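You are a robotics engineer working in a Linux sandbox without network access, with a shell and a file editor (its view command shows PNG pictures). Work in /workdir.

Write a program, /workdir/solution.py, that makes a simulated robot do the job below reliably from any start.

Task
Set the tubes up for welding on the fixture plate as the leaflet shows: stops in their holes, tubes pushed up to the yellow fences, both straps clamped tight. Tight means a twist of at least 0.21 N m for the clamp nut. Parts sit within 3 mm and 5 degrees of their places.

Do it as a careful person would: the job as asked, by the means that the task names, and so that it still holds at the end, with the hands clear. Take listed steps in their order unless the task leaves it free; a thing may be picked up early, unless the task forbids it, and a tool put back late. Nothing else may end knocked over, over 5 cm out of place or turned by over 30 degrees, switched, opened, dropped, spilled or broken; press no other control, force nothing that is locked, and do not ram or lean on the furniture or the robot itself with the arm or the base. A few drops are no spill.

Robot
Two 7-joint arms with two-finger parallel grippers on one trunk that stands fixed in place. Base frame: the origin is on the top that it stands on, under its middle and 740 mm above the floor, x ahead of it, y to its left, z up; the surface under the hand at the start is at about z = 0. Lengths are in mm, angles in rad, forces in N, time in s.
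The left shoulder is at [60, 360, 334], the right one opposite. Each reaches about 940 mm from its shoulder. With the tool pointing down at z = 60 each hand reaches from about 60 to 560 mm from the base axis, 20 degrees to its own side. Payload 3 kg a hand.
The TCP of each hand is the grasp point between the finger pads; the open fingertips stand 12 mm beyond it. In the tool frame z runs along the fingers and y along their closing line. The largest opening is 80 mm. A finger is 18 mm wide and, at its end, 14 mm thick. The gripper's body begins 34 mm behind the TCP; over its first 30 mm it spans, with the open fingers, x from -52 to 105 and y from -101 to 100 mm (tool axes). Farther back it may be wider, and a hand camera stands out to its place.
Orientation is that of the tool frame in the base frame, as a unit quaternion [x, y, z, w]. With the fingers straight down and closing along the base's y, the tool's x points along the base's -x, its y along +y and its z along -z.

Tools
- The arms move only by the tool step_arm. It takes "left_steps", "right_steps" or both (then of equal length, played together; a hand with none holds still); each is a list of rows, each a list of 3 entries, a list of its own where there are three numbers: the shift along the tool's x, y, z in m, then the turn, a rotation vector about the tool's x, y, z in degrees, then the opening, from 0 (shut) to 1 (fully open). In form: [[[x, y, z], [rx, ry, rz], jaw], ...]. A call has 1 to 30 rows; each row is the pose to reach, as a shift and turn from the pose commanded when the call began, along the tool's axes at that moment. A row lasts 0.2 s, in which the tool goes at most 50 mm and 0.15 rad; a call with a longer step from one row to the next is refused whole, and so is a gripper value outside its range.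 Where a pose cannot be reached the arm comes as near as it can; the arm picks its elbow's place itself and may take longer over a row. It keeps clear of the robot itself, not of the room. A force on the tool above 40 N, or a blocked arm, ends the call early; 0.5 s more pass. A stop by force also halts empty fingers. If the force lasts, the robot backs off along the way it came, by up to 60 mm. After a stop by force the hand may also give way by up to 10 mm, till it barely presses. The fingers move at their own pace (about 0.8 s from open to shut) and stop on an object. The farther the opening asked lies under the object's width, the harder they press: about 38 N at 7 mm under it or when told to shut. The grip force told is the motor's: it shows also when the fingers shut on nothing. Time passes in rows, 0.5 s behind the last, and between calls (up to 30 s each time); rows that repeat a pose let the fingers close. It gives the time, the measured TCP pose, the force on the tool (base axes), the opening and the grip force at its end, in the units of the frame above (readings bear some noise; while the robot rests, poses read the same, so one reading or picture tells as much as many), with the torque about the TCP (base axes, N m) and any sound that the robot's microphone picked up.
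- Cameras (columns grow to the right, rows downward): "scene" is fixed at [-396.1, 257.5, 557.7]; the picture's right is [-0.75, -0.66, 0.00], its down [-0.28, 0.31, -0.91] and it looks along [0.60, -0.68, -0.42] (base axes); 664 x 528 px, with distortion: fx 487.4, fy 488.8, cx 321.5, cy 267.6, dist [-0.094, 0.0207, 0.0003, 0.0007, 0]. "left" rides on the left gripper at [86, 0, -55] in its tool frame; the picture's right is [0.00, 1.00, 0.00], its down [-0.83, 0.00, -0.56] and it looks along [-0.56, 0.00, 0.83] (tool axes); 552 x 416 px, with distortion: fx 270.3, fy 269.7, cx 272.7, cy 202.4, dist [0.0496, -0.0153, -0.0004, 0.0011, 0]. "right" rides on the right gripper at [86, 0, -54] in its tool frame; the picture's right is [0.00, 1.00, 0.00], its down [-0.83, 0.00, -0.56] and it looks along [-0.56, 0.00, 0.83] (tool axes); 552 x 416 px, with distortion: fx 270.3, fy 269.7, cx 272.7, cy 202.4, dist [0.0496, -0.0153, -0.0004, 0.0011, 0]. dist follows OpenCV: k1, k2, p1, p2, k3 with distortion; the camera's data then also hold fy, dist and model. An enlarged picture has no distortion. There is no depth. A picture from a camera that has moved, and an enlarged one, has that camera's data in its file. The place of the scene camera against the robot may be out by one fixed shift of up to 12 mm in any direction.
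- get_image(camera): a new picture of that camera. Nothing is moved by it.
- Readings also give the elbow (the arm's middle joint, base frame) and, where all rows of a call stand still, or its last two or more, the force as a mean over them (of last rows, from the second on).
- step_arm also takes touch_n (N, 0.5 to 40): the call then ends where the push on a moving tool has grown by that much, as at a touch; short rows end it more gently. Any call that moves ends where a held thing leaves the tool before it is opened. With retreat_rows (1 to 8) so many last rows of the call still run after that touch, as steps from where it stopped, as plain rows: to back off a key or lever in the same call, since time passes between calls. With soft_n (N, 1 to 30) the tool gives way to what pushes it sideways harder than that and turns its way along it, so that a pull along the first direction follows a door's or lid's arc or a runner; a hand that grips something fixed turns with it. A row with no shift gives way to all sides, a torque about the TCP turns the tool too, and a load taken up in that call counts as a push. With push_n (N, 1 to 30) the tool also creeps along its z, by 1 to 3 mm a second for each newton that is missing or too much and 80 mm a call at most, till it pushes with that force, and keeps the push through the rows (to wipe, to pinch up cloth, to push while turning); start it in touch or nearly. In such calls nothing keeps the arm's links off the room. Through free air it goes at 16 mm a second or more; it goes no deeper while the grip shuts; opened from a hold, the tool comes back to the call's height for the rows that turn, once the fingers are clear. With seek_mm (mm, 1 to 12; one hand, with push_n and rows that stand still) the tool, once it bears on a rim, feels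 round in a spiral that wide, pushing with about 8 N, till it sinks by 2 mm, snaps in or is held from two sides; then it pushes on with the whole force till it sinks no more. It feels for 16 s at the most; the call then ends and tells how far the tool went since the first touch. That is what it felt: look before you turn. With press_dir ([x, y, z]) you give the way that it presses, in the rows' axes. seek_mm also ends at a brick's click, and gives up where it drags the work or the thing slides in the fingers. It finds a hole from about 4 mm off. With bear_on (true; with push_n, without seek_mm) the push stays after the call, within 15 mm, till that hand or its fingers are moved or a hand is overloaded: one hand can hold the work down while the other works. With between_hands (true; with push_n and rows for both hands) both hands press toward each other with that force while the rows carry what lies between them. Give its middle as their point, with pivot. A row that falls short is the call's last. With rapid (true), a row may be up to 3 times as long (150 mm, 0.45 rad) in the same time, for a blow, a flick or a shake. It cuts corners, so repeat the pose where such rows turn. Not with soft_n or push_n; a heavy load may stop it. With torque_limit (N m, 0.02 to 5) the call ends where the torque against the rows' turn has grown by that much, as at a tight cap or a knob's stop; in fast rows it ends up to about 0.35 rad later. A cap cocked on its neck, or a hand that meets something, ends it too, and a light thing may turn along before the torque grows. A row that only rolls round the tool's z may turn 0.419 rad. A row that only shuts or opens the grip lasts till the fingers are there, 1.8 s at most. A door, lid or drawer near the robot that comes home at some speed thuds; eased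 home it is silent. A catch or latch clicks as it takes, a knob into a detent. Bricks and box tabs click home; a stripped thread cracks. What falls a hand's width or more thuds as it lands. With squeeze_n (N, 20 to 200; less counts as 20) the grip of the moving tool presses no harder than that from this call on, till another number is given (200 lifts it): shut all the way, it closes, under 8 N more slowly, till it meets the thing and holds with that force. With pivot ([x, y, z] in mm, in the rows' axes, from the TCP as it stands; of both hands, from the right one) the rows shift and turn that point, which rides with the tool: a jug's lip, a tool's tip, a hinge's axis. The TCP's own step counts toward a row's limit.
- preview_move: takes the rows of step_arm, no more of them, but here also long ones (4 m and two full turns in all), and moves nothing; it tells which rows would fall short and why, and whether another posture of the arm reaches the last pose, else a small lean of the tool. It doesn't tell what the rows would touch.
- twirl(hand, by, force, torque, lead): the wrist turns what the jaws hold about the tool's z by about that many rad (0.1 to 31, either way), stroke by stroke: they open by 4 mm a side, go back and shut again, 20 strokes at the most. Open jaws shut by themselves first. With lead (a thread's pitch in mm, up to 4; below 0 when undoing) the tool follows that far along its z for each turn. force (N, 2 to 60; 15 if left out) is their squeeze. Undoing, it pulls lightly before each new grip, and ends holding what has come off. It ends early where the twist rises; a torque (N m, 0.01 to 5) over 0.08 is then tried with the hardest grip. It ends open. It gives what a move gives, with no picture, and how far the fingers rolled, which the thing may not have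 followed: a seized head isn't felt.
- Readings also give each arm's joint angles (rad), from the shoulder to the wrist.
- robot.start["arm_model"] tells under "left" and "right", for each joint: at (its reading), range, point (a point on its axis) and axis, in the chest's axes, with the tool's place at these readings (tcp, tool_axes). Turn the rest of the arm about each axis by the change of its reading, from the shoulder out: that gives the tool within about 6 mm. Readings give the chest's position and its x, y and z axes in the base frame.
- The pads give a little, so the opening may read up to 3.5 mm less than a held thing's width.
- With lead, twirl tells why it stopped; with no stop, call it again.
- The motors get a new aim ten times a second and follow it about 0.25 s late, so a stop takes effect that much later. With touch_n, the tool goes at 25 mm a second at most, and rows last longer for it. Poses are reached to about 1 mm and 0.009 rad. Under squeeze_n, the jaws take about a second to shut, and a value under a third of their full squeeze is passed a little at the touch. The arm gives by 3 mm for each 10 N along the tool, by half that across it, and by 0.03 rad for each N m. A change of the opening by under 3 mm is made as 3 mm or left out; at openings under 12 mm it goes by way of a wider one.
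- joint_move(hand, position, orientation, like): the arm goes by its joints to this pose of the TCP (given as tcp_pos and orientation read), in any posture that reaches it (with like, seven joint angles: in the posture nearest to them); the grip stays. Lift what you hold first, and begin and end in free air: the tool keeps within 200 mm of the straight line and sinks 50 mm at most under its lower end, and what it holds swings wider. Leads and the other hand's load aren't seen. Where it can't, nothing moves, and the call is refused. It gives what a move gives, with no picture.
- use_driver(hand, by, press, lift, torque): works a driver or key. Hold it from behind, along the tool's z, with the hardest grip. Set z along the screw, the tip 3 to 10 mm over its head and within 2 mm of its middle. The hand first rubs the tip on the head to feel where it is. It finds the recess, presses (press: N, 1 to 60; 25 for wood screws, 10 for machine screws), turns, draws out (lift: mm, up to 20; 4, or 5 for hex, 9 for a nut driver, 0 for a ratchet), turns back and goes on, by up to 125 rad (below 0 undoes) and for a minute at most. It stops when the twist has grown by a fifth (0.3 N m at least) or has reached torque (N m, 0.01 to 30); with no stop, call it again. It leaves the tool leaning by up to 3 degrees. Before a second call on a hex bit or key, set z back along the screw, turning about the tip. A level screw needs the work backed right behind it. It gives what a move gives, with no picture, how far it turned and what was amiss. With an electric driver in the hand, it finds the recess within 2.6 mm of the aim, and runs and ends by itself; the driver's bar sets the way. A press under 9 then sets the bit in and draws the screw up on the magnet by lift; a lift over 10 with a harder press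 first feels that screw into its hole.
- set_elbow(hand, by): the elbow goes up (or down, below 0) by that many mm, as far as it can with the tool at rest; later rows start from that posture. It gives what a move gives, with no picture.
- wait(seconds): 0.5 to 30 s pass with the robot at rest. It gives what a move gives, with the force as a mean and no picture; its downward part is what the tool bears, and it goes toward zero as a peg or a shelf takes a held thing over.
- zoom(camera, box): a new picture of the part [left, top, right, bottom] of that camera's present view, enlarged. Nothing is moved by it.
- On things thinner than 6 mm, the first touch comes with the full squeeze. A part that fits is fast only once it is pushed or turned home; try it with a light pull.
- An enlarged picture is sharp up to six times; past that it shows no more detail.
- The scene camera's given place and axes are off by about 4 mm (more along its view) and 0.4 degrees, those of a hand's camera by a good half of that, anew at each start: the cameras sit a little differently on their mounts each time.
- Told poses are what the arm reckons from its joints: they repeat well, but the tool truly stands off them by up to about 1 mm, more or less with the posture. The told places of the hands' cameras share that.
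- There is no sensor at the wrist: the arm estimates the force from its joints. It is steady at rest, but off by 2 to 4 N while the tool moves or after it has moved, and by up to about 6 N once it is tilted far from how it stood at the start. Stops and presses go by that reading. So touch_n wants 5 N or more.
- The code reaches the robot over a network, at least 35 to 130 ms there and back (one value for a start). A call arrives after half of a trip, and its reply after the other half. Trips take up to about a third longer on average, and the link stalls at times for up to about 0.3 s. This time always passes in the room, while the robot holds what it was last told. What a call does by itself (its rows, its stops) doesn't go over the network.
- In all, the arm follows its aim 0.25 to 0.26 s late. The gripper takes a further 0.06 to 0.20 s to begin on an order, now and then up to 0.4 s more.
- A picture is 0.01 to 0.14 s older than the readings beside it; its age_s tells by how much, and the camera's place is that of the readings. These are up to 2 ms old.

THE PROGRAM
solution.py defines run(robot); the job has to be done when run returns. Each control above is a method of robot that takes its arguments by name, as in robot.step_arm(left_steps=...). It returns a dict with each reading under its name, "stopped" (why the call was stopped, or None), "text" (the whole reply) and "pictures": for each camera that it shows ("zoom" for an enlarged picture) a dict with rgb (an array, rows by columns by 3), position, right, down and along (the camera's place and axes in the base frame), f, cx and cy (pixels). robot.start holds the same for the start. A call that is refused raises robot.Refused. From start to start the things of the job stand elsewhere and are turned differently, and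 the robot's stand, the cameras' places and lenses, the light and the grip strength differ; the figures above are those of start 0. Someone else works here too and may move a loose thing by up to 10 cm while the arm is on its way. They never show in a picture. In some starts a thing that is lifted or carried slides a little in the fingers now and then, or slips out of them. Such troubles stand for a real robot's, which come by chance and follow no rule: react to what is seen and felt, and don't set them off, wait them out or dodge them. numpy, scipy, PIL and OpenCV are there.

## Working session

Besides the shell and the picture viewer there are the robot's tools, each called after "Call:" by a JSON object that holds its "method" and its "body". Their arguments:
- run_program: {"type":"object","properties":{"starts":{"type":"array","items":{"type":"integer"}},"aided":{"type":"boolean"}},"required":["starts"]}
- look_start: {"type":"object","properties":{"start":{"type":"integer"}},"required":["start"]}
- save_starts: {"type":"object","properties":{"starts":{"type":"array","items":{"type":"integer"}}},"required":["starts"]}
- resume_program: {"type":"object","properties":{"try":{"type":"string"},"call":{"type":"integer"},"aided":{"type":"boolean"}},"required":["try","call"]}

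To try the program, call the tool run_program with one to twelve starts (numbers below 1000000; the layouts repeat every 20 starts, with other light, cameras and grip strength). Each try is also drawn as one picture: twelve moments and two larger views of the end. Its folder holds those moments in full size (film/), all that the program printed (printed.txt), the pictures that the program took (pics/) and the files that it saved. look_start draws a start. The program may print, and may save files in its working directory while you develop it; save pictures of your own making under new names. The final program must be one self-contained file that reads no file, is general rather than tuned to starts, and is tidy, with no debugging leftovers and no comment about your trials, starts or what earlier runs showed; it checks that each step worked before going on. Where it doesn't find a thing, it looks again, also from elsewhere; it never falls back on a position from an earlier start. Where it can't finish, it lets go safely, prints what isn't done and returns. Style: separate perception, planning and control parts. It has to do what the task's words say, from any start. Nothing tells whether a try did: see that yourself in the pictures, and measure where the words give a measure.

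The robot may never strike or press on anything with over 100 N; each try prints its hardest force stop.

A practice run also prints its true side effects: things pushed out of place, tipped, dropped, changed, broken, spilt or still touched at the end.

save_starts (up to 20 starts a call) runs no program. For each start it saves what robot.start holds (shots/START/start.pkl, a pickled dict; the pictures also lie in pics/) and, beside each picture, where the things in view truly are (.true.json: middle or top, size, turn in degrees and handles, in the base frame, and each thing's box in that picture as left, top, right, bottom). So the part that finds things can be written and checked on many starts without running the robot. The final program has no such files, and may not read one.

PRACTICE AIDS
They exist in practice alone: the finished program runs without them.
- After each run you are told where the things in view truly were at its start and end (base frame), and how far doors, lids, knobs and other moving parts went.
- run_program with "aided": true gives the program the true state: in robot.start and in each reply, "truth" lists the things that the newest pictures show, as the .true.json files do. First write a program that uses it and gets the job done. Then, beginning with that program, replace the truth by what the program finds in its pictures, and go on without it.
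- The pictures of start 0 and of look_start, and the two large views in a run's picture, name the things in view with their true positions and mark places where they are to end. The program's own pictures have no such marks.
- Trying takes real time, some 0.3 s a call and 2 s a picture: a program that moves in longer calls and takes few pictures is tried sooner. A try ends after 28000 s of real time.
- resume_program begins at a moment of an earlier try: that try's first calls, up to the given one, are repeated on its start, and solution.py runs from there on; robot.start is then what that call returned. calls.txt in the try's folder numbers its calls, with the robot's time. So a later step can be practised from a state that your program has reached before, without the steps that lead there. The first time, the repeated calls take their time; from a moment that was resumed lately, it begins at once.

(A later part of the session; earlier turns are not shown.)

```bash
cd /workdir && cat src/80_job.py
```

```text
# ======================================================================================
# The job: the leaflet's steps
# ======================================================================================

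ATTEMPTS = 7             # at one step
SETBACKS = 40            # in all
OVERSHOOT = 1.2          # of a push against a fence
BINDING_TWIST = 0.42     # N m, that a running nut is not forced beyond
PROOF_TWIST = 0.25       # N m, that a tight nut has to withstand

# How far above its place a part may first touch, and from how high it may be let go.
FIRST_TOUCH = {LONG_TUBE: 9, STRAP: 26, NUT: 7}
LAST_DROP = {STOP: SEATED, LONG_TUBE: 8, SHORT_TUBE: 7, STRAP: 5, NUT: SEATED}

STEPS = ([("put_in", STOP, seat) for seat in STOP_SEATS]
         + [("put_in", LONG_TUBE, FAR_TUBE_SEAT), ("push_home", LONG_TUBE, FAR_TUBE_SEAT),
            ("put_in", LONG_TUBE, NEAR_TUBE_SEAT), ("push_back", LONG_TUBE, NEAR_TUBE_SEAT)]
         + [("put_in", SHORT_TUBE, seat) for seat in SHORT_TUBE_SEATS]
         + [("look_over", LONG_TUBE, NEAR_TUBE_SEAT),
            ("push_home", SHORT_TUBE, SHORT_TUBE_SEATS[0]), ("push_home", LONG_TUBE, NEAR_TUBE_SEAT),
            ("check", LONG_TUBE, NEAR_TUBE_SEAT)]
         + [("put_in", STRAP, seat) for seat in STRAP_SEATS] + [("check", STRAP, STRAP_SEATS[-1])]
         + [(action, NUT, seat) for seat in NUT_SEATS for action in ("put_in", "tighten")]
         + [("check", NUT, NUT_SEATS[-1])])


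def drop_points(seat):
    """Where a part may be let go for a seat, as shifts along the plate's axes with costs."""
    if seat is FAR_TUBE_SEAT:
        return [((-21, -9, 0), 0.0)]
    if seat is NEAR_TUBE_SEAT:
        return [((x, -y, 0), y / 50) for x in (20, 28) for y in (9, 50, 80, 110)]
    if seat is SHORT_TUBE_SEATS[0]:
        return [((-0.6, -0.8, z), z / 2) for z in (5.5, 9.5)]
    if seat in SHORT_TUBE_SEATS:
        return [((-0.6, 0, 0), 0.0)]
    if seat in NUT_SEATS:
        return [((0, 0, THREAD_RUN), 0.0)]
    return [((0, 0, 0), 0.0)]


class Job:
    def __init__(self, robot):
        self.robot = robot
        self.hand = Hand(robot)
        self.scene = Scene()
        self.planner = Planner(self.scene)
        self.lookout = Lookout(self.hand, self.planner)

    # ---- moving one part ----

    def go_to(self, station):
        try:
            self.hand.travel(station, self.scene.solids())
        except Misfit:
            self.planner.failed.append(station.tool)
            raise

    def check_way(self, way, station, part=None):
        """Makes sure that a way which has been shifted is still free and in reach."""
        room = hand_clearance(between(way, 7), station.opening, self.scene.solids(part)).min()
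        if room < 0.3:
            raise Misfit("there is less room for the hand than it seemed")
        if not self.hand.reaches(*way):
            self.planner.failed.append(way[-1])
            raise Misfit("the arm cannot follow the way")

    def hover_over(self, part, station):
        """Goes to a station and looks again; returns its way, fitted to the part."""
        self.go_to(station)
        planned = part.pose
        try:
            self.lookout.remeasure(part)
        except Trouble:
            self.planner.failed.append(station.tool)
            raise
        motion = part.pose @ planned.inverse()
        if part.kind.is_round and part.is_upright and planned.R[2, 2] > 0.9:
            motion = Pose(part.pose.p - planned.p)
        if np.trace(motion.R) < 2.9:
            raise Misfit(f"{part} lies otherwise than it seemed")
        way = station.moved(motion)
        self.check_way(way, station, part)
        return way

    def pick(self, transfer):
        part = transfer.part
        way = self.hover_over(part, transfer.pick)
        if self.hand.descend(way) > SEATED:
            self.planner.failed.append(way[-1])
            raise Trouble(f"the fingers met something beside {part}")
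        off = self.hand.pose.twist_to(way[-1]) * (1, 0, 1, 0, 1, 0)
        self.hand.grasp(part.kind, Pose().nudged(off) @ transfer.grip.tool.inverse())
        self.scene.parts.remove(part)
        self.hand.withdraw()

    def carry(self, targets, station=None, exactly=True):
        """Brings the held part over one of the targets; returns the way down and the station."""
        hand, scene = self.hand, self.scene
        for _ in range(3):
            station = station or self.planner.placing(hand.held, hand.held.pose.inverse(), targets)
            if station is None:
                break
            try:
                self.go_to(station)
                shift = plate_shift(self.lookout.measure_held(exactly), scene)
                way = station.moved(station.label.shifted(shift)
                                    @ hand.held.pose.inverse() @ station.tool.inverse())
                self.check_way(way, station)
                return way, station
            except Misfit:
                station = None
        return None

    def lower(self, way):
        """Sets the held part down, and tells whether it is deep enough to be let go."""
        hand, kind = self.hand, self.hand.held.kind
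        if kind is STOP:
            hand.peck(way, PIN_LENGTH)
        elif kind is SHORT_TUBE:
            hand.tuck_in(way, *tucking(way[-1], hand.held, self.scene.plate))
        elif hand.descend(way, FIRST_TOUCH[kind]) > LAST_DROP[kind] and kind.bore:
            hand.feel_for_stud()
        hand.check_hold()
        if hand.is_blocked:
            self.planner.failed.append(way[-1])
        return hand.pose.p[2] - way[-1].p[2] <= LAST_DROP[kind]

    def let_go(self, station, rest):
        """Opens the fingers; the part drops to the level of the given pose."""
        kind, pose = self.hand.held.kind, self.hand.release(station.opening)
        level = Rotation.align_vectors([rest.R[:, 2]], [pose.R[:, 2]])[0].as_matrix()
        self.scene.parts.append(Part(kind, Pose((*pose.p[:2], rest.p[2]), level @ pose.R)))
        return self.scene.parts[-1]

    def set_aside(self, station=None):
        """Lays the held part on the bare bench."""
        carried = station and self.carry([], station, exactly=False)
        carried = carried or first(self.carry(places, exactly=False)
                                   for places in self.planner.resting_places(self.hand.held))
        if not carried:
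            raise Trouble(f"the {self.hand.held.kind.name} cannot be set down in this grip")
        way, station = carried
        self.hand.descend(way)
        self.let_go(station, station.label)
        self.hand.withdraw()

    def drag(self, stroke):
        hand, part = self.hand, stroke.part
        way = self.hover_over(part, stroke.station)
        hand.descend(way[:3])
        hand.bear_down(16)
        hand.bear_down(16, way[3])
        hand.way_out = way[4:]
        hand.withdraw()
        part.pose = part.pose.shifted(way[3].p - way[2].p)
        self.lookout.remeasure(part)

    def shove(self, stroke, firmly=True):
        """Pushes a part against something firm, or else creeps up to the stroke's very end."""
        hand, way = self.hand, stroke.station.way
        self.go_to(stroke.station)
        self.check_way(way, stroke.station, stroke.part)
        if hand.descend(way[:3]) > SEATED:
            self.planner.failed.append(way[2])
            raise Trouble(f"the fingers met something beside {stroke.part}")
        heading = unit(way[3].p - way[2].p)
        hand.way_out = way[4:]
        hand.move(way[3].shifted((OVERSHOOT if firmly else -OVERSHOOT) * heading),
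                  step=4, rest=1, touch_n=FIRM_TOUCH)
        if not firmly:
            hand.creep(way[3], heading, 2 * HOLE_PITCH if stroke.station.opening else 0)
        hand.move(hand.commanded.shifted(-3 * heading), step=3)
        hand.withdraw()
        stroke.part.pose = stroke.target

    def rake(self, raking):
        hand, station = self.hand, raking.stroke.station
        self.pick(raking.rake)
        self.go_to(station)
        self.lookout.measure_held(exactly=True)
        start = station.way[2]
        shift = (start @ RAKE_GRIP.tool.inverse())(RAKE_TIP) - (start @ hand.held.pose)(RAKE_TIP)
        way = [pose.shifted(shift) for pose in station.way]
        self.check_way(way, station, raking.part)
        if hand.descend(way[:3]) < 8:
            hand.way_out = way[4:]
            hand.move(way[3], step=3, rest=2, touch_n=FIRM_TOUCH)
        else:
            self.planner.failed.append(way[2])
        hand.withdraw()
        raking.part.pose = raking.stroke.target
        self.set_aside(raking.rake.place)
        self.lookout.survey()

    def run_errand(self, errand):
        if errand.part.seat:
            self.scene.unseat(errand.part)
        if isinstance(errand, Transfer):
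            self.pick(errand)
            self.set_aside(errand.place)
        elif isinstance(errand, Raking):
            self.rake(errand)
        elif errand.is_drag:
            self.drag(errand)
        else:
            self.shove(errand)

    def fetch(self, kind, targets):
        """Picks a part up in a grip that suits the targets, after making room if need be."""
        for _ in range(8):
            parts = self.scene.loose(kind)
            parts = list(filter(self.scene.is_on_plate, parts)) or parts
            if not parts:
                raise Trouble(f"no loose {kind.name} is to be seen")
            transfer = self.planner.transfer(parts, targets)
            if transfer:
                self.pick(transfer)
                return transfer.place
            errand = first(map(self.planner.freeing, parts))
            if errand is None:
                break
            self.run_errand(errand)
        raise Trouble(f"no {kind.name} can be gripped")

    # ---- the steps ----

    def put_in(self, kind, seat):
        """Brings a part to its seat, or next to it if it is to be pushed or screwed home."""
        plate = self.scene.plate
        self.make_way(kind, seat)
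        targets = [(plate @ seat.shifted(shift), cost) for shift, cost in drop_points(seat)]
        station = self.fetch(kind, targets)
        for _ in range(3 if kind is SHORT_TUBE else 2):
            carried = self.carry(targets, station)
            if not carried:
                raise Trouble(f"the {kind.name} cannot be put in with this grip")
            way, station = carried
            if self.lower(way):
                break
            station = None
        else:
            raise Trouble(f"the {kind.name} does not go down into its place")
        rest = plate @ seat
        if kind is NUT:
            rest = rest.shifted((THREAD_RUN - self.start_thread()) * UP)
        part = self.let_go(station, rest)
        part.seat = seat
        if kind.is_round:
            part.pose = rest

    def make_way(self, kind, seat):
        """Takes stray parts off the plate, and tubes away from a stop's hole."""
        scene = self.scene
        for tube in filter(None, map(scene.seated, SHORT_TUBE_SEATS)):
            if kind is STOP and tube in scene.movable() and np.linalg.norm(tube.seat.p - seat.p) < 30:
                scene.unseat(tube)
        for part in filter(scene.is_on_plate, scene.loose()):
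            errand = part.kind is not kind and self.planner.freeing(part, 0)
            if errand:
                self.run_errand(errand)
        if seat in STOP_SEATS[:2] and scene.seated(NEAR_TUBE_SEAT):
            self.push_home(LONG_TUBE, NEAR_TUBE_SEAT)

    def push_home(self, kind, seat):
        """Pushes a tube up to the left fence and across to its place, till it is seen there."""
        part, place = self.scene.seated(seat), self.scene.plate @ seat
        for tolerance in (1.1, 1.1, 1.5, 1.9, 2.1, 2.3, 2.6):
            self.lookout.inspect(part)
            along, across, _ = part.pose.R.T @ (place.p - part.pose.p)
            askew = abs(np.sin(part.pose.yaw - place.yaw)) * kind.half[0]
            if kind is LONG_TUBE and abs(along) > tolerance + 0.3:
                stroke = self.planner.shoving(part, 0, along)
            elif abs(across) + askew / 2 > tolerance:
                shift = (across + np.copysign(LAG, across)) * part.pose.R[:, 1]
                stroke = self.planner.shoving(part, 1, across) or self.planner.drawing(part, shift)
            else:
                return
            if stroke:
                (self.drag if stroke.is_drag else self.shove)(stroke)
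        raise Trouble(f"{part} does not go home")

    def push_back(self, kind, seat):
        """Brings the near tube close to its stops, so that the short ones fit in.

        A push against the stops would lift them out of their holes.
        """
        scene, tube = self.scene, self.scene.seated(seat)
        if all(map(scene.seated, SHORT_TUBE_SEATS)):
            return
        for tolerance in (0.5, 0.5, 0.5, 0.6, 0.6, 0.7, 0.8, 0.9, 1.0):
            self.lookout.inspect(tube)
            along = tube.pose.inverse()(scene.plate(seat.p))[0]
            if abs(along) > 14:
                stroke = self.planner.shoving(tube, 0, along - 7 * np.sign(along))
            elif scene.gaps_at_stops(tube).max() > tolerance:
                stroke = self.planner.backing(tube)
            else:
                return self.look_over()
            if stroke:
                self.shove(stroke, firmly=False)
        raise Trouble(f"{tube} does not go back to its stops")

    def start_thread(self):
        """Turns the held nut back on the stud's tip, then on; tells how far it has gone down."""
        hand = self.hand
        centre = hand.commanded.p - UP
        back, on = roll_range(hand.joints, NUT_OPENING + 8, self.scene.furniture)
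        back = hand.roll(centre, np.clip(on - 3.0, back, 0), 0.15)
        turned = hand.roll(centre, min(on - back, 3.0), 0.12, THREAD_LEAD, torque_limit=BINDING_TWIST)
        hand.check_hold()
        return turned * THREAD_LEAD / (2 * np.pi)

    def tighten(self, kind, seat):
        """Runs a nut down on its strap, draws it tight and proves it."""
        hand, nut, solids = self.hand, self.scene.seated(seat), self.scene.furniture
        station = self.planner.turning(nut)
        if station is None:
            raise Trouble(f"there is no room to turn {nut}")
        self.planner.failed.append(station.tool)
        self.go_to(station)
        way = station.moved(Pose(plate_shift(hand.look(), self.scene)))
        self.check_way(way, station, nut)
        left, stalls = hand.feel_nut(way), 0
        hand.set_opening(station.opening)
        if hand.descend([*way[:-1], way[-1].shifted(max(left, 0) * UP)]) > SEATED:
            raise Trouble(f"the fingers met something beside {nut}")
        while left > (1.5 if stalls >= 2 else -1.2):
            if stalls > 5:
                raise Trouble(f"{nut} binds on its stud")
            nut.pose = (self.scene.plate @ seat).shifted(max(left, 0) * UP)
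            turned, has_stalled = hand.turn_nut(way[-1].p, left, solids, 0.12, torque_limit=BINDING_TWIST)
            stalls = (stalls if turned < 1.0 else 0) + 1 if has_stalled else 0
            left -= turned * THREAD_LEAD / (2 * np.pi)
        nut.pose = self.scene.plate @ seat
        hand.draw_tight(way[-1].p, solids)
        if not any(hand.turn_nut(way[-1].p, 0, solids, 0.12, torque_limit=PROOF_TWIST)[1] for _ in range(6)):
            raise Trouble(f"{nut} does not withstand the twist")
        self.go_to(station)
        if hand.feel_nut(way) > SEATED:
            raise Misfit(f"{nut} is not down on its strap")

    def look_over(self, *_):
        self.lookout.check_fixture()

    def check(self, *_):
        """Measures all parts on the fixture, and opens the steps again for those that are off."""
        scene = self.scene
        self.look_over()
        for part in scene.parts:
            if part.seat is not None and not part.kind.is_round:
                along, across, turn = scene.off_seat(part, part.seat)
                if np.hypot(along, across) > 2.6 or turn > np.radians(4):
                    can_be_lifted = part.kind is STRAP and not any(map(scene.seated, NUT_SEATS))
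                    (scene.unseat if can_be_lifted else scene.reopen)(part)
                    raise Misfit(f"{part} is {np.hypot(along, across):.1f} mm and "
                                 f"{np.degrees(turn):.1f} degrees off")

    def open_steps(self):
        return [(action, kind, seat) for action, kind, seat in STEPS
                if not self.scene.seated(seat)
                or action not in {"put_in", *self.scene.seated(seat).done}]

    def free_hand(self):
        self.hand.withdraw()
        if self.hand.held:
            self.set_aside()

    def recover(self, attempt):
        """After trouble: empties the hand and looks round."""
        for _ in range(3):
            try:
                self.free_hand()
                return self.lookout.survey(attempt)
            except Trouble as trouble:
                print(f"Once more: {trouble}.")
        raise Trouble("the hand cannot get free")

    def work(self):
        """Takes the first open step, till none is left."""
        rest_left_arm(self.robot)
        self.lookout.first_survey()
        setbacks = []
        while self.open_steps():
            action, kind, seat = step = self.open_steps()[0]
            if setbacks.count(step) >= ATTEMPTS or len(setbacks) >= SETBACKS:
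                raise Trouble(f"the attempts with the {kind.name} have run out")
            try:
                getattr(self, action)(kind, seat)
                self.hand.withdraw()
                self.scene.seated(seat).done.add(action)
            except Misfit as misfit:
                print(f"Planning anew: {misfit}.")
                setbacks.append(step)
                if self.hand.held:
                    self.recover(len(setbacks))
            except Trouble as trouble:
                print(f"Looking again: {trouble}.")
                setbacks.append(step)
                self.recover(len(setbacks))

    def run(self):
        try:
            self.work()
            print("The tubes are set up and both straps are clamped.")
        except Trouble as trouble:
            print(f"The job is not finished: {trouble}.")
            print("Not done: " + ", ".join(f"{action.replace('_', ' ')} ({kind.name})"
                                           for action, kind, _ in self.open_steps()) + ".")
            try:
                self.free_hand()
            except Trouble as further:
                print(f"The hand stays as it is: {further}.")


def run(robot):
    Job(robot).run()
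```

```bash
cd /workdir && cat src/00_head.py src/10_geometry.py src/25_arm_model.py
```

```text
"""Sets an end panel up for tack welding on the fixture plate, as the leaflet shows.

Parts: geometry, perception, planning, control and the job itself.
Lengths are in mm, angles in rad and forces in N unless a name says otherwise.
"""
import itertools
import re
from dataclasses import dataclass, field, replace
from functools import lru_cache

import cv2
import numpy as np
from scipy.optimize import least_squares
from scipy.sparse.csgraph import dijkstra
from scipy.spatial.transform import Rotation


# ======================================================================================
# Geometry
# ======================================================================================

UP = np.array([0.0, 0.0, 1.0])


class Trouble(Exception):
    """A step did not work out; the caller may try it another way."""


class Misfit(Trouble):
    """A plan does not fit, though all things are where they are known to be."""


def first(results):
    """The first result that is something, or None."""
    return next(filter(None, results), None)


def unit(v):
    v = np.asarray(v, float)
    return v / np.linalg.norm(v, axis=-1, keepdims=True)


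def turn_about(axis, angle):
    """Rotation matrices about coordinate axis 0, 1 or 2; angle may be an array."""
    angle = np.asarray(angle, float)
    i, j = (axis + 1) % 3, (axis + 2) % 3
    m = np.zeros(angle.shape + (3, 3))
    m[..., axis, axis] = 1.0
    m[..., i, i] = m[..., j, j] = np.cos(angle)
    m[..., j, i] = np.sin(angle)
    m[..., i, j] = -m[..., j, i]
    return m


def rot_y(angle):
    return turn_about(1, angle)


def rot_z(angle):
    return turn_about(2, angle)


def wrap(angle, period=2 * np.pi):
    return (angle + period / 2) % period - period / 2


class Pose:
    """A rigid placement: rotation matrix R and position p."""

    def __init__(self, p=(0.0, 0.0, 0.0), R=None):
        self.p = np.array(p, float)
        self.R = np.eye(3) if R is None else np.array(R, float)

    def __matmul__(self, other):
        return Pose(self.p + self.R @ other.p, self.R @ other.R)

    def __call__(self, points):
        return np.asarray(points, float) @ self.R.T + self.p

    def inverse(self):
        return Pose(-self.R.T @ self.p, self.R.T)

    def shifted(self, shift):
        return Pose(self.p + shift, self.R)

    def nudged(self, twist):
        """Moved by a shift and a rotation vector, both along its own axes."""
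        return self @ Pose(twist[:3], Rotation.from_rotvec(twist[3:]).as_matrix())

    def twist_to(self, other):
        step = self.inverse() @ other
        return np.r_[step.p, Rotation.from_matrix(step.R).as_rotvec()]

    @property
    def yaw(self):
        return float(np.arctan2(self.R[1, 0], self.R[0, 0]))


def tool_axes(yaw, pitch=0.0):
    """Fingers down. The hand camera faces along yaw; a positive pitch lifts its side."""
    return rot_z(yaw) @ np.diag([-1.0, 1.0, -1.0]) @ rot_y(pitch)


def corner_distance(a, b):
    """From the signed distances to two faces that meet at a right angle."""
    return np.sqrt(np.maximum(a, 0) ** 2 + np.maximum(b, 0) ** 2) + np.minimum(np.maximum(a, b), 0)


@dataclass(eq=False)
class Solid:
    """A box whose upright edges are rounded; fully rounded, it is a cylinder."""
    pose: Pose
    half: tuple
    rounding: float = 0.0

    def distance(self, points):
        d = np.abs((points - self.pose.p) @ self.pose.R) - self.half
        flat = corner_distance(d[..., 0] + self.rounding, d[..., 1] + self.rounding)
        return corner_distance(flat - self.rounding, d[..., 2])

    def bounds(self):
        reach = np.abs(self.pose.R) @ self.half
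        return self.pose.p - reach, self.pose.p + reach


def block(x, y, z, frame=None):
    """The solid between the given limits along the axes of a frame."""
    limits = np.array([x, y, z], float)
    return Solid((frame or Pose()) @ Pose(limits.mean(1)), tuple(np.ptp(limits, axis=1) / 2))


def post(x, y, radius, z, frame=None):
    centre = Pose((x, y, (z[0] + z[1]) / 2))
    return Solid((frame or Pose()) @ centre, (radius, radius, (z[1] - z[0]) / 2), radius)


def box_surface(x, y, z, spacing):
    """Points on the faces of a box."""
    lines = [np.linspace(a, b, int(np.ceil(abs(b - a) / spacing)) + 1) for a, b in (x, y, z)]
    points = np.stack(np.meshgrid(*lines, indexing="ij"), -1).reshape(-1, 3)
    on_face = (points == points.min(0)) | (points == points.max(0))
    return points[on_face.any(1)]


def beads(start, end, radius, count):
    """A row of balls as rows of x, y, z, radius."""
    return np.c_[np.linspace(start, end, count), np.full(count, radius)]


def as_balls(points, radius=0.0):
    return np.c_[points, np.full(len(points), radius)]



# ======================================================================================
# The right arm's kinematics and shape
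# ======================================================================================

SHOULDER = np.array([60.0, -360.0, 334.0])
UPPER_ARM = np.array([82.5, 0.0, 316.0])
FOREARM = np.array([-82.5, 0.0, 384.0])
WRIST_TO_TCP = np.array([-88.0, 0.0, 207.0])
JOINT_LOW = np.array([-2.862, -1.727, -2.862, 0.105, -2.862, -0.575, -3.647])
JOINT_HIGH = np.array([2.862, 1.727, 2.862, 3.036, 2.862, 3.124, 2.076])
JOINT_MARGIN = 0.03
ROLL_SAMPLES = np.arange(JOINT_LOW[6] + 0.06, JOINT_HIGH[6] - 0.05, 0.1)
FULL_OPENING = 80.0
FINGER_REACH = 12.0      # of the fingertips beyond the TCP
FINGER_THICKNESS = 14.0
FINGER_HALF_WIDTH = 9.0
SELF_MARGIN = 22.0       # that the controller keeps between the arm's own links

CAMERA_PLACE = np.array([86.0, 0.0, -54.5])
CAMERA_ALONG = np.array([-0.56, 0.0, 0.83])
CAMERA_CUBE = Pose((92.0, 0.0, -64.0), rot_y(-0.593))(
    box_surface((-12, 12), (-13, 13), (-12, 12), 12))
PALM_POINTS = np.vstack([
    box_surface((-20, 20), (-102, 102), (-42, -34), 8),
    box_surface((-25, 25), (-102, 102), (-72, -56), 17),
    box_surface((-31, 31), (-104, 102), (-115, -90), 26),
    box_surface((-52, -30), (-20, 20), (-85, -48), 11),
    box_surface((-38, 38), (-100, -45), (-150, -115), 38),
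    CAMERA_CUBE, np.linspace((30, 0, -92), (80, 0, -68), 5)])
WRIST_BALLS = beads((0, 0, -150), (0, 0, -255), 46, 4)
FOREARM_BALLS = np.vstack([
    beads((0, 50, 0), (0, -5, 0), 50, 2), beads((0, 95, 0), (0, 85, -120), 42, 3),
    beads((0, 60, -170), (0, 0, -260), 50, 3)])
ELBOW_BALLS = beads((0, -60, 0), (0, 60, 0), 62, 3)
COARSE_HAND_BALLS = np.vstack([
    beads((0, -84, -54), (0, 84, -54), 25, 8), beads((0, -74, -95), (0, 74, -95), 35, 5),
    [(92, 0, -64, 20), (55, 0, -82, 12), (-41, 0, -66, 24), (0, -70, -132, 40)]])
ROBOT_FOOT = post(62, -352, 102, (-50, 160))
LEFT_HAND_REST = np.array([360.0, 430.0, 420.0])
ROBOT_SOLIDS = [ROBOT_FOOT, block((-130, 50), (-475, -245), (-50, 110)),
                post(0, 0, 50, (-50, 1500)), post(0, 0, 62, (-50, 80)),
                block((-135, 88), (-48, 48), (60, 120)),
                post(60, 360, 150, (-50, 900)), block((0, 480), (280, 600), (390, 1000))]


def finger_points(opening):
    """Points on both fingers; they flare out behind the pads."""
    inner = opening / 2
    finger = np.vstack([
        box_surface((-9, 9), (inner, inner + FINGER_THICKNESS), (-6, FINGER_REACH), 5),
        box_surface((-10, 10), (inner + 14, inner + 20), (-14, -13), 7),
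        box_surface((-11, 11), (inner + 15, inner + 26), (-32, -22), 8)])
    return np.vstack([finger, finger * (1, -1, 1)])


@lru_cache(64)
def hand_balls(opening, fine):
    """The hand's shape in the tool frame, closely or roughly."""
    if fine:
        return as_balls(np.vstack([finger_points(opening), PALM_POINTS]))
    y = opening / 2
    fingers = [(0, s * (y + dy), z, 13) for s in (1, -1) for dy, z in ((7, 2), (17, -22))]
    return np.vstack([fingers, COARSE_HAND_BALLS])


class Postures:
    """Forward kinematics of a stack of joint vectors."""

    def __init__(self, joints):
        q = self.q = np.atleast_2d(joints)
        self.R1 = rot_z(q[:, 0])
        self.R2 = self.R1 @ rot_y(q[:, 1])
        self.R3 = self.R2 @ rot_z(q[:, 2])
        r4 = self.R3 @ rot_y(q[:, 3])
        self.R5 = r4 @ rot_z(q[:, 4])
        r6 = self.R5 @ rot_y(q[:, 5])
        self.R = r6 @ rot_z(q[:, 6])
        self.elbow = SHOULDER + self.R3 @ UPPER_ARM
        self.wrist = self.elbow + r4 @ FOREARM
        self.p = self.wrist + r6 @ WRIST_TO_TCP

    def tool(self, index=0):
        return Pose(self.p[index], self.R[index])

    def on_tool(self, balls):
        return carried(balls, self.p, self.R)

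    def link_balls(self):
        return np.concatenate([self.on_tool(WRIST_BALLS),
                               carried(FOREARM_BALLS, self.wrist, self.R5),
                               carried(ELBOW_BALLS, self.elbow, self.R3)], 1)

    def toward(self, tool):
        """The postures at a nearby tool pose, by the least motion of the joints that are free."""
        axes = np.stack([self.R1[:, :, 2], self.R1[:, :, 1], self.R3[:, :, 2], self.R3[:, :, 1],
                         self.R5[:, :, 2], self.R5[:, :, 1], self.R[:, :, 2]], 1)
        hubs = [SHOULDER] * 3 + [self.elbow, self.wrist, self.wrist, self.p]
        rates = np.concatenate([np.cross(axes, np.stack([self.p - hub for hub in hubs], 1)), axes], 2)
        turn = Rotation.from_matrix(tool.R @ self.R.transpose(0, 2, 1)).as_rotvec()
        twist = np.c_[tool.p - self.p, turn][..., None]
        for _ in range(2):
            damped = rates.transpose(0, 2, 1) @ rates + 1e-6 * np.eye(6)
            q = self.q + (rates @ np.linalg.solve(damped, twist))[..., 0]
            rates[np.minimum(q - JOINT_LOW, JOINT_HIGH - q) < JOINT_MARGIN] = 0
        return Postures(q)

    def joint_room(self):
        return np.minimum(self.q - JOINT_LOW, JOINT_HIGH - self.q).min(1)

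    def self_room(self, balls):
        """How far the balls stay outside the controller's margin round the shoulder."""
        hub, n = 72 * self.R1[:, :, 1], len(self.q)
        neck = np.tile(SHOULDER - 134 * UP, (n, 1))
        upper = SHOULDER + 150 * self.R2[:, :, 2]
        links = [(neck - 100 * UP, neck), (neck, SHOULDER - hub), (SHOULDER - hub, SHOULDER + hub),
                 (SHOULDER + hub, upper), (upper, SHOULDER + 220 * self.R2[:, :, 2])]
        room = np.full(n, np.inf)
        for a, b in links:
            along, offset = (b - a)[:, None], balls[..., :3] - a[:, None]
            t = np.clip((offset * along).sum(-1) / (along * along).sum(-1), 0, 1)
            gap = np.linalg.norm(offset - t[..., None] * along, axis=-1) - balls[..., 3]
            room = np.minimum(room, gap.min(1))
        return room - 58 - SELF_MARGIN


def carried(balls, positions, rotations):
    """Balls given in a moving frame, placed at each of a stack of poses."""
    out = np.empty((len(positions), len(balls), 4))
    out[..., :3] = balls[:, :3] @ rotations.transpose(0, 2, 1) + positions[:, None]
    out[..., 3] = balls[:, 3]
    return out


def inverse_kinematics(tool, rolls=ROLL_SAMPLES):
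    """All joint vectors that reach a tool pose, for each given angle of the last joint."""
    r6 = tool.R @ rot_z(-rolls)
    wrist = tool.p - r6 @ WRIST_TO_TCP - SHOULDER
    upper, fore = np.linalg.norm(UPPER_ARM), np.linalg.norm(FOREARM)
    bend = ((wrist ** 2).sum(1) - upper ** 2 - fore ** 2) / (2 * upper * fore)
    straight = np.arctan2(UPPER_ARM[0], UPPER_ARM[2]) - np.arctan2(FOREARM[0], FOREARM[2])
    q4 = np.arccos(np.clip(bend, -1, 1)) + straight
    in_link4 = rot_y(-q4) @ UPPER_ARM + FOREARM
    in_link6 = np.einsum("nji,nj->ni", r6, wrist)
    lean = in_link4[:, 2] / np.hypot(in_link6[:, 0], in_link6[:, 2])
    possible = (np.abs(bend) < 1) & (np.abs(lean) < 1)
    found = []
    for fold in (1, -1):
        q6 = np.arctan2(-in_link6[:, 0], in_link6[:, 2]) + fold * np.arccos(np.clip(lean, -1, 1))
        q6 = wrap(q6 - 1.3) + 1.3
        in_link5 = np.einsum("nij,nj->ni", rot_y(q6), in_link6) * np.sign(in_link4[:, :1])
        q5 = -np.arctan2(in_link5[:, 1], in_link5[:, 0])
        r3 = r6 @ rot_y(-q6) @ rot_z(-q5) @ rot_y(-q4)
        for s in (1, -1):
            q = np.c_[np.arctan2(s * r3[:, 1, 2], s * r3[:, 0, 2]),
                      s * np.arccos(np.clip(r3[:, 2, 2], -1, 1)),
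                      np.arctan2(s * r3[:, 2, 1], -s * r3[:, 2, 0]), q4, q5, q6, rolls]
            found.append(q[possible & (q > JOINT_LOW).all(1) & (q < JOINT_HIGH).all(1)])
    return np.vstack(found)
```

```bash
cd /workdir && cat src/45_paths.py exp/nut3.py exp/debug.py
```

```text
# ======================================================================================
# Planning: clearances, postures and paths
# ======================================================================================

FAR = 80.0               # clearances beyond this do not matter
JOINT_WEIGHT = np.array([1.0, 1.0, 0.8, 1.0, 0.6, 0.6, 0.4])
SMOOTH_STEP = 0.6         # that a joint may turn between two poses of a way
NO_LOAD = np.zeros((0, 4))
TRAVEL_ROOM = 28.0
LINK_ROOM = 14.0         # that the arm's links always keep
EXPLORATIONS = 1200
UNFOLDED = np.array([1.9, 1.3])      # angles of the elbow and of the wrist
ANY_LOOSE_PART = block((-2000, 2000), (-2000, 2000), (-100, 25))


def clearances(balls, solids):
    """For each stack of balls, its least distance to each of the solids."""
    points, radius = balls[..., :3], balls[..., 3]
    columns, reach = np.ascontiguousarray(points.transpose(0, 2, 1)), radius.max(initial=0) + FAR
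    low, high = columns.min(2) - reach, columns.max(2) + reach
    room = np.full((len(balls), len(solids)), FAR)
    for k, solid in enumerate(solids):
        lower, upper = solid.bounds()
        near = ((high > lower) & (low < upper)).all(1)
        if near.any():
            room[near, k] = (solid.distance(points[near]) - radius[near]).min(1)
    return room


def clearance(balls, solids):
    return clearances(balls, solids).min(1, initial=FAR)


def hand_clearance(tools, opening, solids):
    """Least distance of the hand from the solids, at each tool pose."""
    balls = carried(hand_balls(opening, True), np.array([t.p for t in tools]),
                    np.array([t.R for t in tools]))
    return clearance(balls, solids)


def posture_room(joints, solids):
    """A measure in mm of how freely the arm stands: joint limits, itself and the room."""
    arm = Postures(joints)
    links = arm.link_balls()
    moving = np.concatenate([links[:, :-len(ELBOW_BALLS)], arm.on_tool(COARSE_HAND_BALLS)], 1)
    return np.minimum.reduce([250 * (arm.joint_room() - JOINT_MARGIN), arm.self_room(moving),
                              clearance(links, solids) - LINK_ROOM])


def joint_distance(a, b):
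    return np.linalg.norm((a - b) * JOINT_WEIGHT, axis=-1)


def awkwardness(joints):
    """Grows as the elbow leaves its place above the shoulder and as the base turns back."""
    elbow = Postures(joints).elbow - SHOULDER
    return 0.01 * (327 - elbow[:, 2]) + np.maximum(np.abs(joints[:, [0, 2]]) - 1.5, 0).sum(1)


def follow(joints, last, tool):
    """The postures that come of the given ones as the tool goes straight from pose to pose."""
    arm = Postures(joints)
    for share in (1 / 3, 2 / 3, 1, 1):
        arm = arm.toward(last.nudged(share * last.twist_to(tool)))
    return arm.q


def postures_along(tools, solids):
    """Postures at the first pose from which the arm passes freely through the rest.

    Returns them with the least room that is left on the way.
    """
    starts = joints = inverse_kinematics(tools[0])
    room = np.full(len(starts), FAR)
    for last, tool in zip([None] + tools, tools):
        if not len(starts):
            break
        reached = follow(joints, last, tool) if last else joints
        room = np.minimum(room, posture_room(reached, solids))
        follows = (room > 0) & (np.abs(reached - joints) < SMOOTH_STEP).all(1)
        starts, joints, room = starts[follows], reached[follows], room[follows]
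    return starts, room


def roll_range(joints, opening, solids):
    """By how much the hand is free to roll back and on about its own axis."""
    start, ends = Postures(joints), []
    for pace in (-0.1, 0.1):
        steps = [start]
        for roll in pace * np.arange(1, 36):
            steps.append(steps[-1].toward(start.tool() @ Pose(R=rot_z(roll))))
        arm = Postures(np.vstack([step.q for step in steps]))
        links, hand = arm.link_balls(), arm.on_tool(hand_balls(opening, True))
        room = np.array([clearance(hand, solids + ROBOT_SOLIDS), arm.self_room(hand),
                         clearance(links, solids + ROBOT_SOLIDS) - LINK_ROOM,
                         arm.self_room(links[:, :-len(ELBOW_BALLS)]), 25 * arm.joint_room()])
        free = (room >= np.minimum(2.0, room[:, :1] - 0.3)).all(0)
        ends.append(pace * np.cumprod(free[1:]).sum())
    return ends


class PathFinder:
    """Finds a joint-space path through free air for the arm and what it holds."""

    def __init__(self, solids, opening, load, start, goal):
        self.solids = [s for s in solids if s not in ROBOT_SOLIDS] + [ANY_LOOSE_PART]
        self.shape = np.vstack([hand_balls(opening, False), load])
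        self.start, self.goal = start, goal
        self.ends = [(q, *(v[0] for v in self.room(Postures(q)))) for q in (start, goal)]
        self.rng = np.random.default_rng(0)

    def room(self, arm):
        hand, links = arm.on_tool(self.shape), arm.link_balls()
        everything = np.concatenate([hand, links], 1)
        own = np.minimum(arm.self_room(everything[:, :-len(ELBOW_BALLS)]),
                         clearance(everything, ROBOT_SOLIDS))
        spare = 2 * (clearances(links, self.solids) - LINK_ROOM)
        return np.hstack([clearances(hand, self.solids), spare]), own

    def allowed(self, joints):
        """Which postures keep their distance; near the path's ends, as much as those do."""
        arm = Postures(joints)
        room, own = self.room(arm)
        wanted, wanted_own = TRAVEL_ROOM, 3.0
        for end, end_room, end_own in self.ends:
            away = joint_distance(arm.q, end)
            wanted = np.minimum(wanted, end_room - 3 - 0.3 * abs(end_room) + 20 * away[:, None])
            wanted_own = np.minimum(wanted_own, end_own - 1 + 10 * away)
        return ((room >= wanted).all(1) & (own >= wanted_own) & (arm.joint_room() > 0.02)
                & (arm.R[:, 2, 2] < -0.2) & (arm.p[:, 2] < 560))

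    @staticmethod
    def line(a, b):
        return np.linspace(a, b, int(np.abs(b - a).max() / 0.04) + 2)[1:]

    def is_clear(self, a, b):
        line = self.line(a, b)
        return self.allowed(line[::-5]).all() and self.allowed(line).all()

    def random_posture(self, spread):
        """One near the direct way, with the arm unfolded more or less."""
        joints = self.start + np.clip(self.rng.uniform(-0.3, 1.3), 0, 1) * (self.goal - self.start)
        joints[[3, 5]] += self.rng.uniform(-0.5, 1, 2).clip(0) * (UNFOLDED - joints[[3, 5]])
        return np.clip(joints + self.rng.normal(0, spread, 7), JOINT_LOW + 0.1, JOINT_HIGH - 0.1)

    def via_points(self, count):
        """Postures round the direct way, with the tool lifted and drawn away from the foot."""
        found = [self.start]
        for _ in range(count):
            joints = self.random_posture(0.15)
            tool = Postures(joints).tool()
            tool.p += unit((tool.p - SHOULDER) * (1, 1, 0)) * self.rng.uniform(-40, 80)
            tool.p[2] = max(tool.p[2], 90) + self.rng.uniform(0, 100)
            options = inverse_kinematics(tool, joints[6] + np.linspace(-0.6, 0.6, 7))
            if len(options):
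                found.append(options[joint_distance(options, joints).argmin()])
        return list(np.array(found)[self.allowed(np.array(found))][1:])

    def grow(self, tree, target):
        """Extends a tree of branches toward a posture; True if it gets there."""
        branch = tree[joint_distance(np.array([b[-1] for b in tree]), target).argmin()]
        line = self.line(branch[-1], target)
        for begin in range(0, len(line), 8):
            piece = line[begin:begin + 8]
            free = np.cumprod(self.allowed(piece)).sum()
            if free:
                branch = branch + [piece[free - 1]]
                tree.append(branch)
            if free < len(piece):
                return False
        return True

    def explore(self):
        """Grows trees from both ends till they meet; returns the postures on the way."""
        one, other = [[self.start]], [[self.goal]]
        for _ in range(EXPLORATIONS):
            one, other = sorted((other, one), key=len) if self.rng.random() < 0.7 else (other, one)
            self.grow(one, self.random_posture(self.rng.uniform(0.1, 0.9)))
            if self.grow(other, one[-1][-1]):
                return one[-1][1:] + other[-1][1:-1]
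        return []

    def shortest(self, vias):
        """The shortest chain of clear legs over some of the via points, or None."""
        nodes, checked = np.array([self.start, self.goal] + vias), {}
        cost = joint_distance(nodes[:, None], nodes[None]) + 0.25
        while True:
            _, before = dijkstra(cost, indices=0, return_predecessors=True)
            if before[1] < 0:
                return None
            chain = [1]
            while chain[0] != 0:
                chain.insert(0, before[chain[0]])
            for i, j in zip(chain, chain[1:]):
                if (i, j) not in checked:
                    checked[i, j] = self.is_clear(nodes[i], nodes[j])
                if not checked[i, j]:
                    cost[i, j] = cost[j, i] = 0
                    break
            else:
                return [q for i, j in zip(chain, chain[1:]) for q in split_leg(nodes[i], nodes[j])]

    def find(self):
        """The way points of a clear path, or None."""
        return (self.shortest([]) or self.shortest(self.via_points(40))
                or self.shortest(self.explore()))


def split_leg(a, b):
    """Way points of a leg, so close that the tool strays little from the lines between them."""
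    p = Postures(np.linspace(a, b, 9)).p
    line = unit(p[-1] - p[0] + 1e-6)
    stray = np.linalg.norm(np.cross(p - p[0], line), axis=1).max()
    if stray < 130 and p[:, 2].min() > min(p[0, 2], p[-1, 2]) - 30:
        return [b]
    return split_leg(a, (a + b) / 2) + split_leg((a + b) / 2, b)


STEPS=[("put_in", LONG_TUBE, FAR_TUBE_SEAT),("put_in", LONG_TUBE, NEAR_TUBE_SEAT)]+[("put_in", STRAP, s) for s in STRAP_SEATS]+[(a, NUT, s) for s in NUT_SEATS for a in ("put_in","tighten")]
_Y=[]
def _yaw(h,c):
    r=h.robot.get_image(camera='right')
    t=r.get('truth') or []
    if isinstance(t,dict): t=t.get('things') or sum([v if isinstance(v,list) else v.get('things',[]) for v in t.values()],[])
    c=[x for x in t if 'nut' in x['name'] and np.linalg.norm(np.array(x['centre'][:2])-c[:2])<10]
    return c and int(c[0]['yaw'])
_wrap(Hand,'turn_nut',after=lambda r,dt,h,c,hh,so,pace,**k:hh<1.4 and _Y.append('%s%s%s'%('B' if pace>0.2 else 'P' if k.get('torque_limit')==PROOF_TWIST else '[%.1f]'%hh,_yaw(h,c),'*%.1f'%r[0] if r[1] else '')))
def _flush(*a): log('  X',*a,*_Y); _Y.clear()
def _more(r,dt,h,c,solids):
    _flush('job',h.squeeze)
    if h.squeeze>27:
        back,on=roll_range(h.joints,48,solids); h.roll(c,np.clip(back+2.1,0,on),0.3)
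        h.set_opening(0.0); h.roll(c,-2.0,0.3); h.set_opening(NUT_OPENING,squeeze_n=20); _flush('undone',_yaw(h,c))
        for p in (0.12,0.12)+(0.4,)*8: h.turn_nut(c,0,solids,p)
        _flush('weak',h.squeeze); h.set_opening(NUT_OPENING,squeeze_n=200)
        for p in (0.12,0.12): h.turn_nut(c,0,solids,p)
        _flush('full',h.squeeze)
    else:
        for p in (0.25,)*3+(0.05,)*2: h.turn_nut(c,0,solids,p)
        _flush('more 0.25 0.05')
        for p in (0.4,)*3: h.turn_nut(c+(1.5,0,0),0,solids,p)
        _flush('eccentric')
_wrap(Hand,'draw_tight',after=_more)
_wrap(Job,'tighten',after=lambda *a:_flush('proof'))


# ---- development only: logging to log.txt and saving of views ----
import pickle, time, builtins
np.set_printoptions(precision=2,suppress=True,linewidth=200)
_log=open('log.txt','w'); _J=[None]; _n=[0]
def log(*a):
    j=_J[0]; builtins.print('%4.0f'%(j.hand.reply.get('clock',0) if j else 0),*a,file=_log,flush=True)
def print(*a):
    log('PRINT',*a)
    if a[0][:1].isupper(): builtins.print(a[0][:130])
def _wrap(cls,name,before=None,after=None):
    f=getattr(cls,name) if cls else globals()[name]
    def g(*a,**k):
        if before: before(*a,**k)
        t=time.time(); r=f(*a,**k)
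        if after: after(r,time.time()-t,*a,**k)
        return r
    setattr(cls,name,g) if cls else globals().__setitem__(name,g)
def _why(a): return re.sub(r'stopped |\(right hand\)|; the commanded pose.*|the force on the tool ','',a.reply['stopped'] or '')[:170]+' '.join(re.findall(r'[^\n]*out of reach[^\n]*',a.reply['text']))[:150]
def _pitch(t): return round(float(np.degrees(np.arccos(-t.R[2,2].clip(-1,1))*np.sign(t.R[2,0]))))
def _tool(t): return '(%.0f,%.0f,%.1f y%d p%d)'%(*t.p,np.degrees(np.arctan2(-t.R[0,1],t.R[1,1])),_pitch(t))
def _keep(v,dt,h,p):
    _n[0]+=1; v.n=_n[0]; d=dict(p); d.update(tool_p=h.pose.p,tool_R=h.pose.R,q=h.readings,opening=h.opening,mount=h.calibration.mount,offsets=h.calibration.offsets,wood=h.wood)
    j=_J[0]; d['parts']=[(x.kind.name,x.pose.p,x.pose.R,x.seat is not None) for x in j.scene.parts]; d['plate']=j.scene.plate and (j.scene.plate.p,j.scene.plate.R)
    d['held']=h.held and (h.held.kind.name,h.held.pose.p,h.held.pose.R)
    pickle.dump(d,open('v%03d.pkl'%_n[0],'wb'))
_wrap(Job,'run',lambda j:_J.__setitem__(0,j)); _wrap(Hand,'view_of',after=_keep)
_wrap(Lookout,'take_stock',after=lambda r,dt,l,v:log('stock v%d'%_n[0],'%.0fs'%dt,[len(l.scene.loose(k)) for k in KINDS],'plate',l.scene.plate.p,'clutter',[c.pose.p.round().tolist() for c in l.scene.clutter if c.pose.p[1]<l.scene.plate.p[1]+330]))
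_SEATS=STOP_SEATS+[FAR_TUBE_SEAT,NEAR_TUBE_SEAT]+SHORT_TUBE_SEATS+STRAP_SEATS+NUT_SEATS
def _dump(j):
    sc=j.scene; P=lambda p:(p.p,p.R); S=lambda l:[(P(s.pose),s.half,s.rounding) for s in l]
    return dict(plate=P(sc.plate),furniture=S(sc.furniture),clutter=S(sc.clutter),bench=sc.bench,bare=sc.bare,mount=j.hand.calibration.mount,offsets=j.hand.calibration.offsets,wood=j.hand.wood,clock=j.hand.reply.get('clock'),
        parts=[(KINDS.index(p.kind),P(p.pose),p.seat and [s is p.seat for s in _SEATS].index(True),p.done) for p in sc.parts])
def _load(j,d):
    sc=j.scene; S=lambda l:[Solid(Pose(*p),h,r) for p,h,r in l]
    sc.plate=Pose(*d['plate']); sc.furniture=S(d['furniture']); sc.clutter=S(d['clutter']); sc.bench=d['bench']; sc.bare=d['bare']; j.hand.calibration=Calibration(d['mount'],d.get('offsets',np.zeros(7))); j.hand.wood=d['wood']
    sc.parts=[Part(KINDS[k],Pose(*p),None if s is None else _SEATS[s],*dn) for k,p,s,*dn in d['parts']]
_ck=[0]
def _checkpoint(j,k,s):
    _ck[0]+=1; log('== put_in',k.name,s.p,'ck%d'%_ck[0]); pickle.dump(_dump(j),open('ck%d.pkl'%_ck[0],'wb'))
_wrap(Job,'put_in',_checkpoint); _wrap(Job,'tighten',lambda j,k,s:log('== tighten'))
if 'CHECKPOINT' in globals():
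    import base64
    Lookout.first_survey=lambda l:_load(_J[0],pickle.loads(base64.b64decode(CHECKPOINT)))
    rest_left_arm=lambda robot:None
_wrap(Job,'pick',lambda j,t:log('pick',t.part,'cost %.1f %.1f %.1f'%(t.grip.cost,t.pick.cost,t.place.cost),_tool(t.pick.tool),'->',_tool(t.place.tool),'open',t.pick.opening,t.place.opening),lambda r,dt,j,t:log('  picked w',j.hand.opening,'F',j.hand.force))
_wrap(None,'settle',after=lambda r,dt,p,v,s,*a:len(v)<3 and log('  settle v%d'%v[0].n,p.kind.name,'m %.2f s %.2f'%(r.match,r.seen),'d',r.part.pose.p-p.pose.p,'at',r.part.pose.p,'e %.2f'%r.ends))
_wrap(None,'fit_held',after=lambda r,dt,p,v:log('  held v%d'%v[0].n,'m %.2f s %.2f'%(r.match,r.seen),'d',(r.part.pose.p-p.pose.p)@v[0].tool.R,'deg',np.degrees(Rotation.from_matrix(r.part.pose.R@p.pose.R.T).as_rotvec()@v[0].tool.R),'e %.2f'%r.ends))
_wrap(None,'plate_shift',after=lambda r,dt,v,s:log('  shift',r[:2]))
_wrap(Hand,'close_in',after=lambda r,dt,h,w,*a,**k:log('  descend gap %.1f'%r,'off',(h.pose.p-w[-1].p)[:2],'cmd',h.commanded.p-w[-1].p,'deg %.2f'%np.degrees(np.linalg.norm(h.pose.twist_to(w[-1])[3:])),'F',h.force,_why(h)))
_wrap(Hand,'bear_down',after=lambda r,dt,h,*a,**k:log('  bear',r,k,h.pose.p,'F',h.force,_why(h)))
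_wrap(Lookout,'inspect',after=lambda r,dt,l,p,*a:log('  inspect v%d'%_n[0],p.kind.name,l.scene.plate.inverse()(p.pose.p)-(p.seat.p if p.seat else 0),'deg %.2f'%np.degrees(wrap(p.pose.yaw-l.scene.plate.yaw,np.pi/2))))
_wrap(Job,"shove",lambda j,s,**b:log("shove",b,s.station.opening,s.part,s.target.p-s.part.pose.p,_tool(s.station.way[2]),'cost %.1f'%s.station.cost))
_wrap(Job,'rake',lambda j,r:log('rake',r.part,r.stroke.target.p-r.part.pose.p,_tool(r.stroke.station.way[2]),'cost %.1f'%r.stroke.cost))
_wrap(Job,'drag',lambda j,s:log('drag',s.part,s.target.p-s.part.pose.p,_tool(s.station.way[2]),'cost %.1f'%s.station.cost))
_wrap(Arm,'play',after=lambda r,dt,a,p,**k:((not r and 'push_n' not in k and 'torque_limit' not in k) or k.get('touch_n',0)>10) and log('  play',r,a.pose.p,'want',p[-1].p,'F',a.force,_why(a)))
_wrap(Arm,'swing_to',after=lambda r,dt,a,q,*x:(not r or np.abs(a.joints-q).max()>0.2) and log('  swing',r,q,a.joints,a.reply['stopped']))
_wrap(Planner,'freeing',after=lambda r,dt,pl,p,*a:log('freeing',p,type(r).__name__,r and r.part,'%.0fs'%dt))
_wrap(Hand,'roll',after=lambda r,dt,h,c,a,*x,**k:(h.reply['stopped'] or abs(r-a)>0.1 or 0<a<2 or np.abs(h.pose.p-c)[:2].max()>1.5 or abs(h.pose.p-c)[2]>2) and log('  roll %.2f of %.2f'%(r,a),x[0],h.pose.p-c,k.get('torque_limit'),_why(h)[:60]))
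_wrap(Hand,'feel_nut',after=lambda r,dt,h,w:log('  felt %.1f'%r,'squeeze',h.squeeze,h.joints))
_wrap(Job,'tighten',after=lambda r,dt,j,k,s:log('  tight',j.hand.pose.p,j.hand.joints))
_wrap(Lookout,'review_seats',after=lambda r,dt,l,v:log('  review v%d'%_n[0],r,' '.join('%s(%.1f,%.1f,%.1f)'%(p.kind.name[:2],*(l.scene.plate.inverse()(p.pose.p)-p.seat.p)[:2],np.degrees(l.scene.off_seat(p,p.seat)[2])) for p in l.scene.parts if p.seat and not p.kind.is_round)))
_wrap(Hand,'creep',after=lambda r,dt,h,g,d,l:log('  creep left %.2f'%((g.p-h.pose.p)@d),'cmd %.2f'%((g.p-h.commanded.p)@d),'deg %.2f'%np.degrees(g.R[2]@g.twist_to(h.pose)[3:]),'F',h.force))
_wrap(Hand,'tuck_in',after=lambda r,dt,h,w,*a:log('  tucked',h.pose.p-w[-1].p,'F',h.force,'T',h.torque,_why(h)))
```

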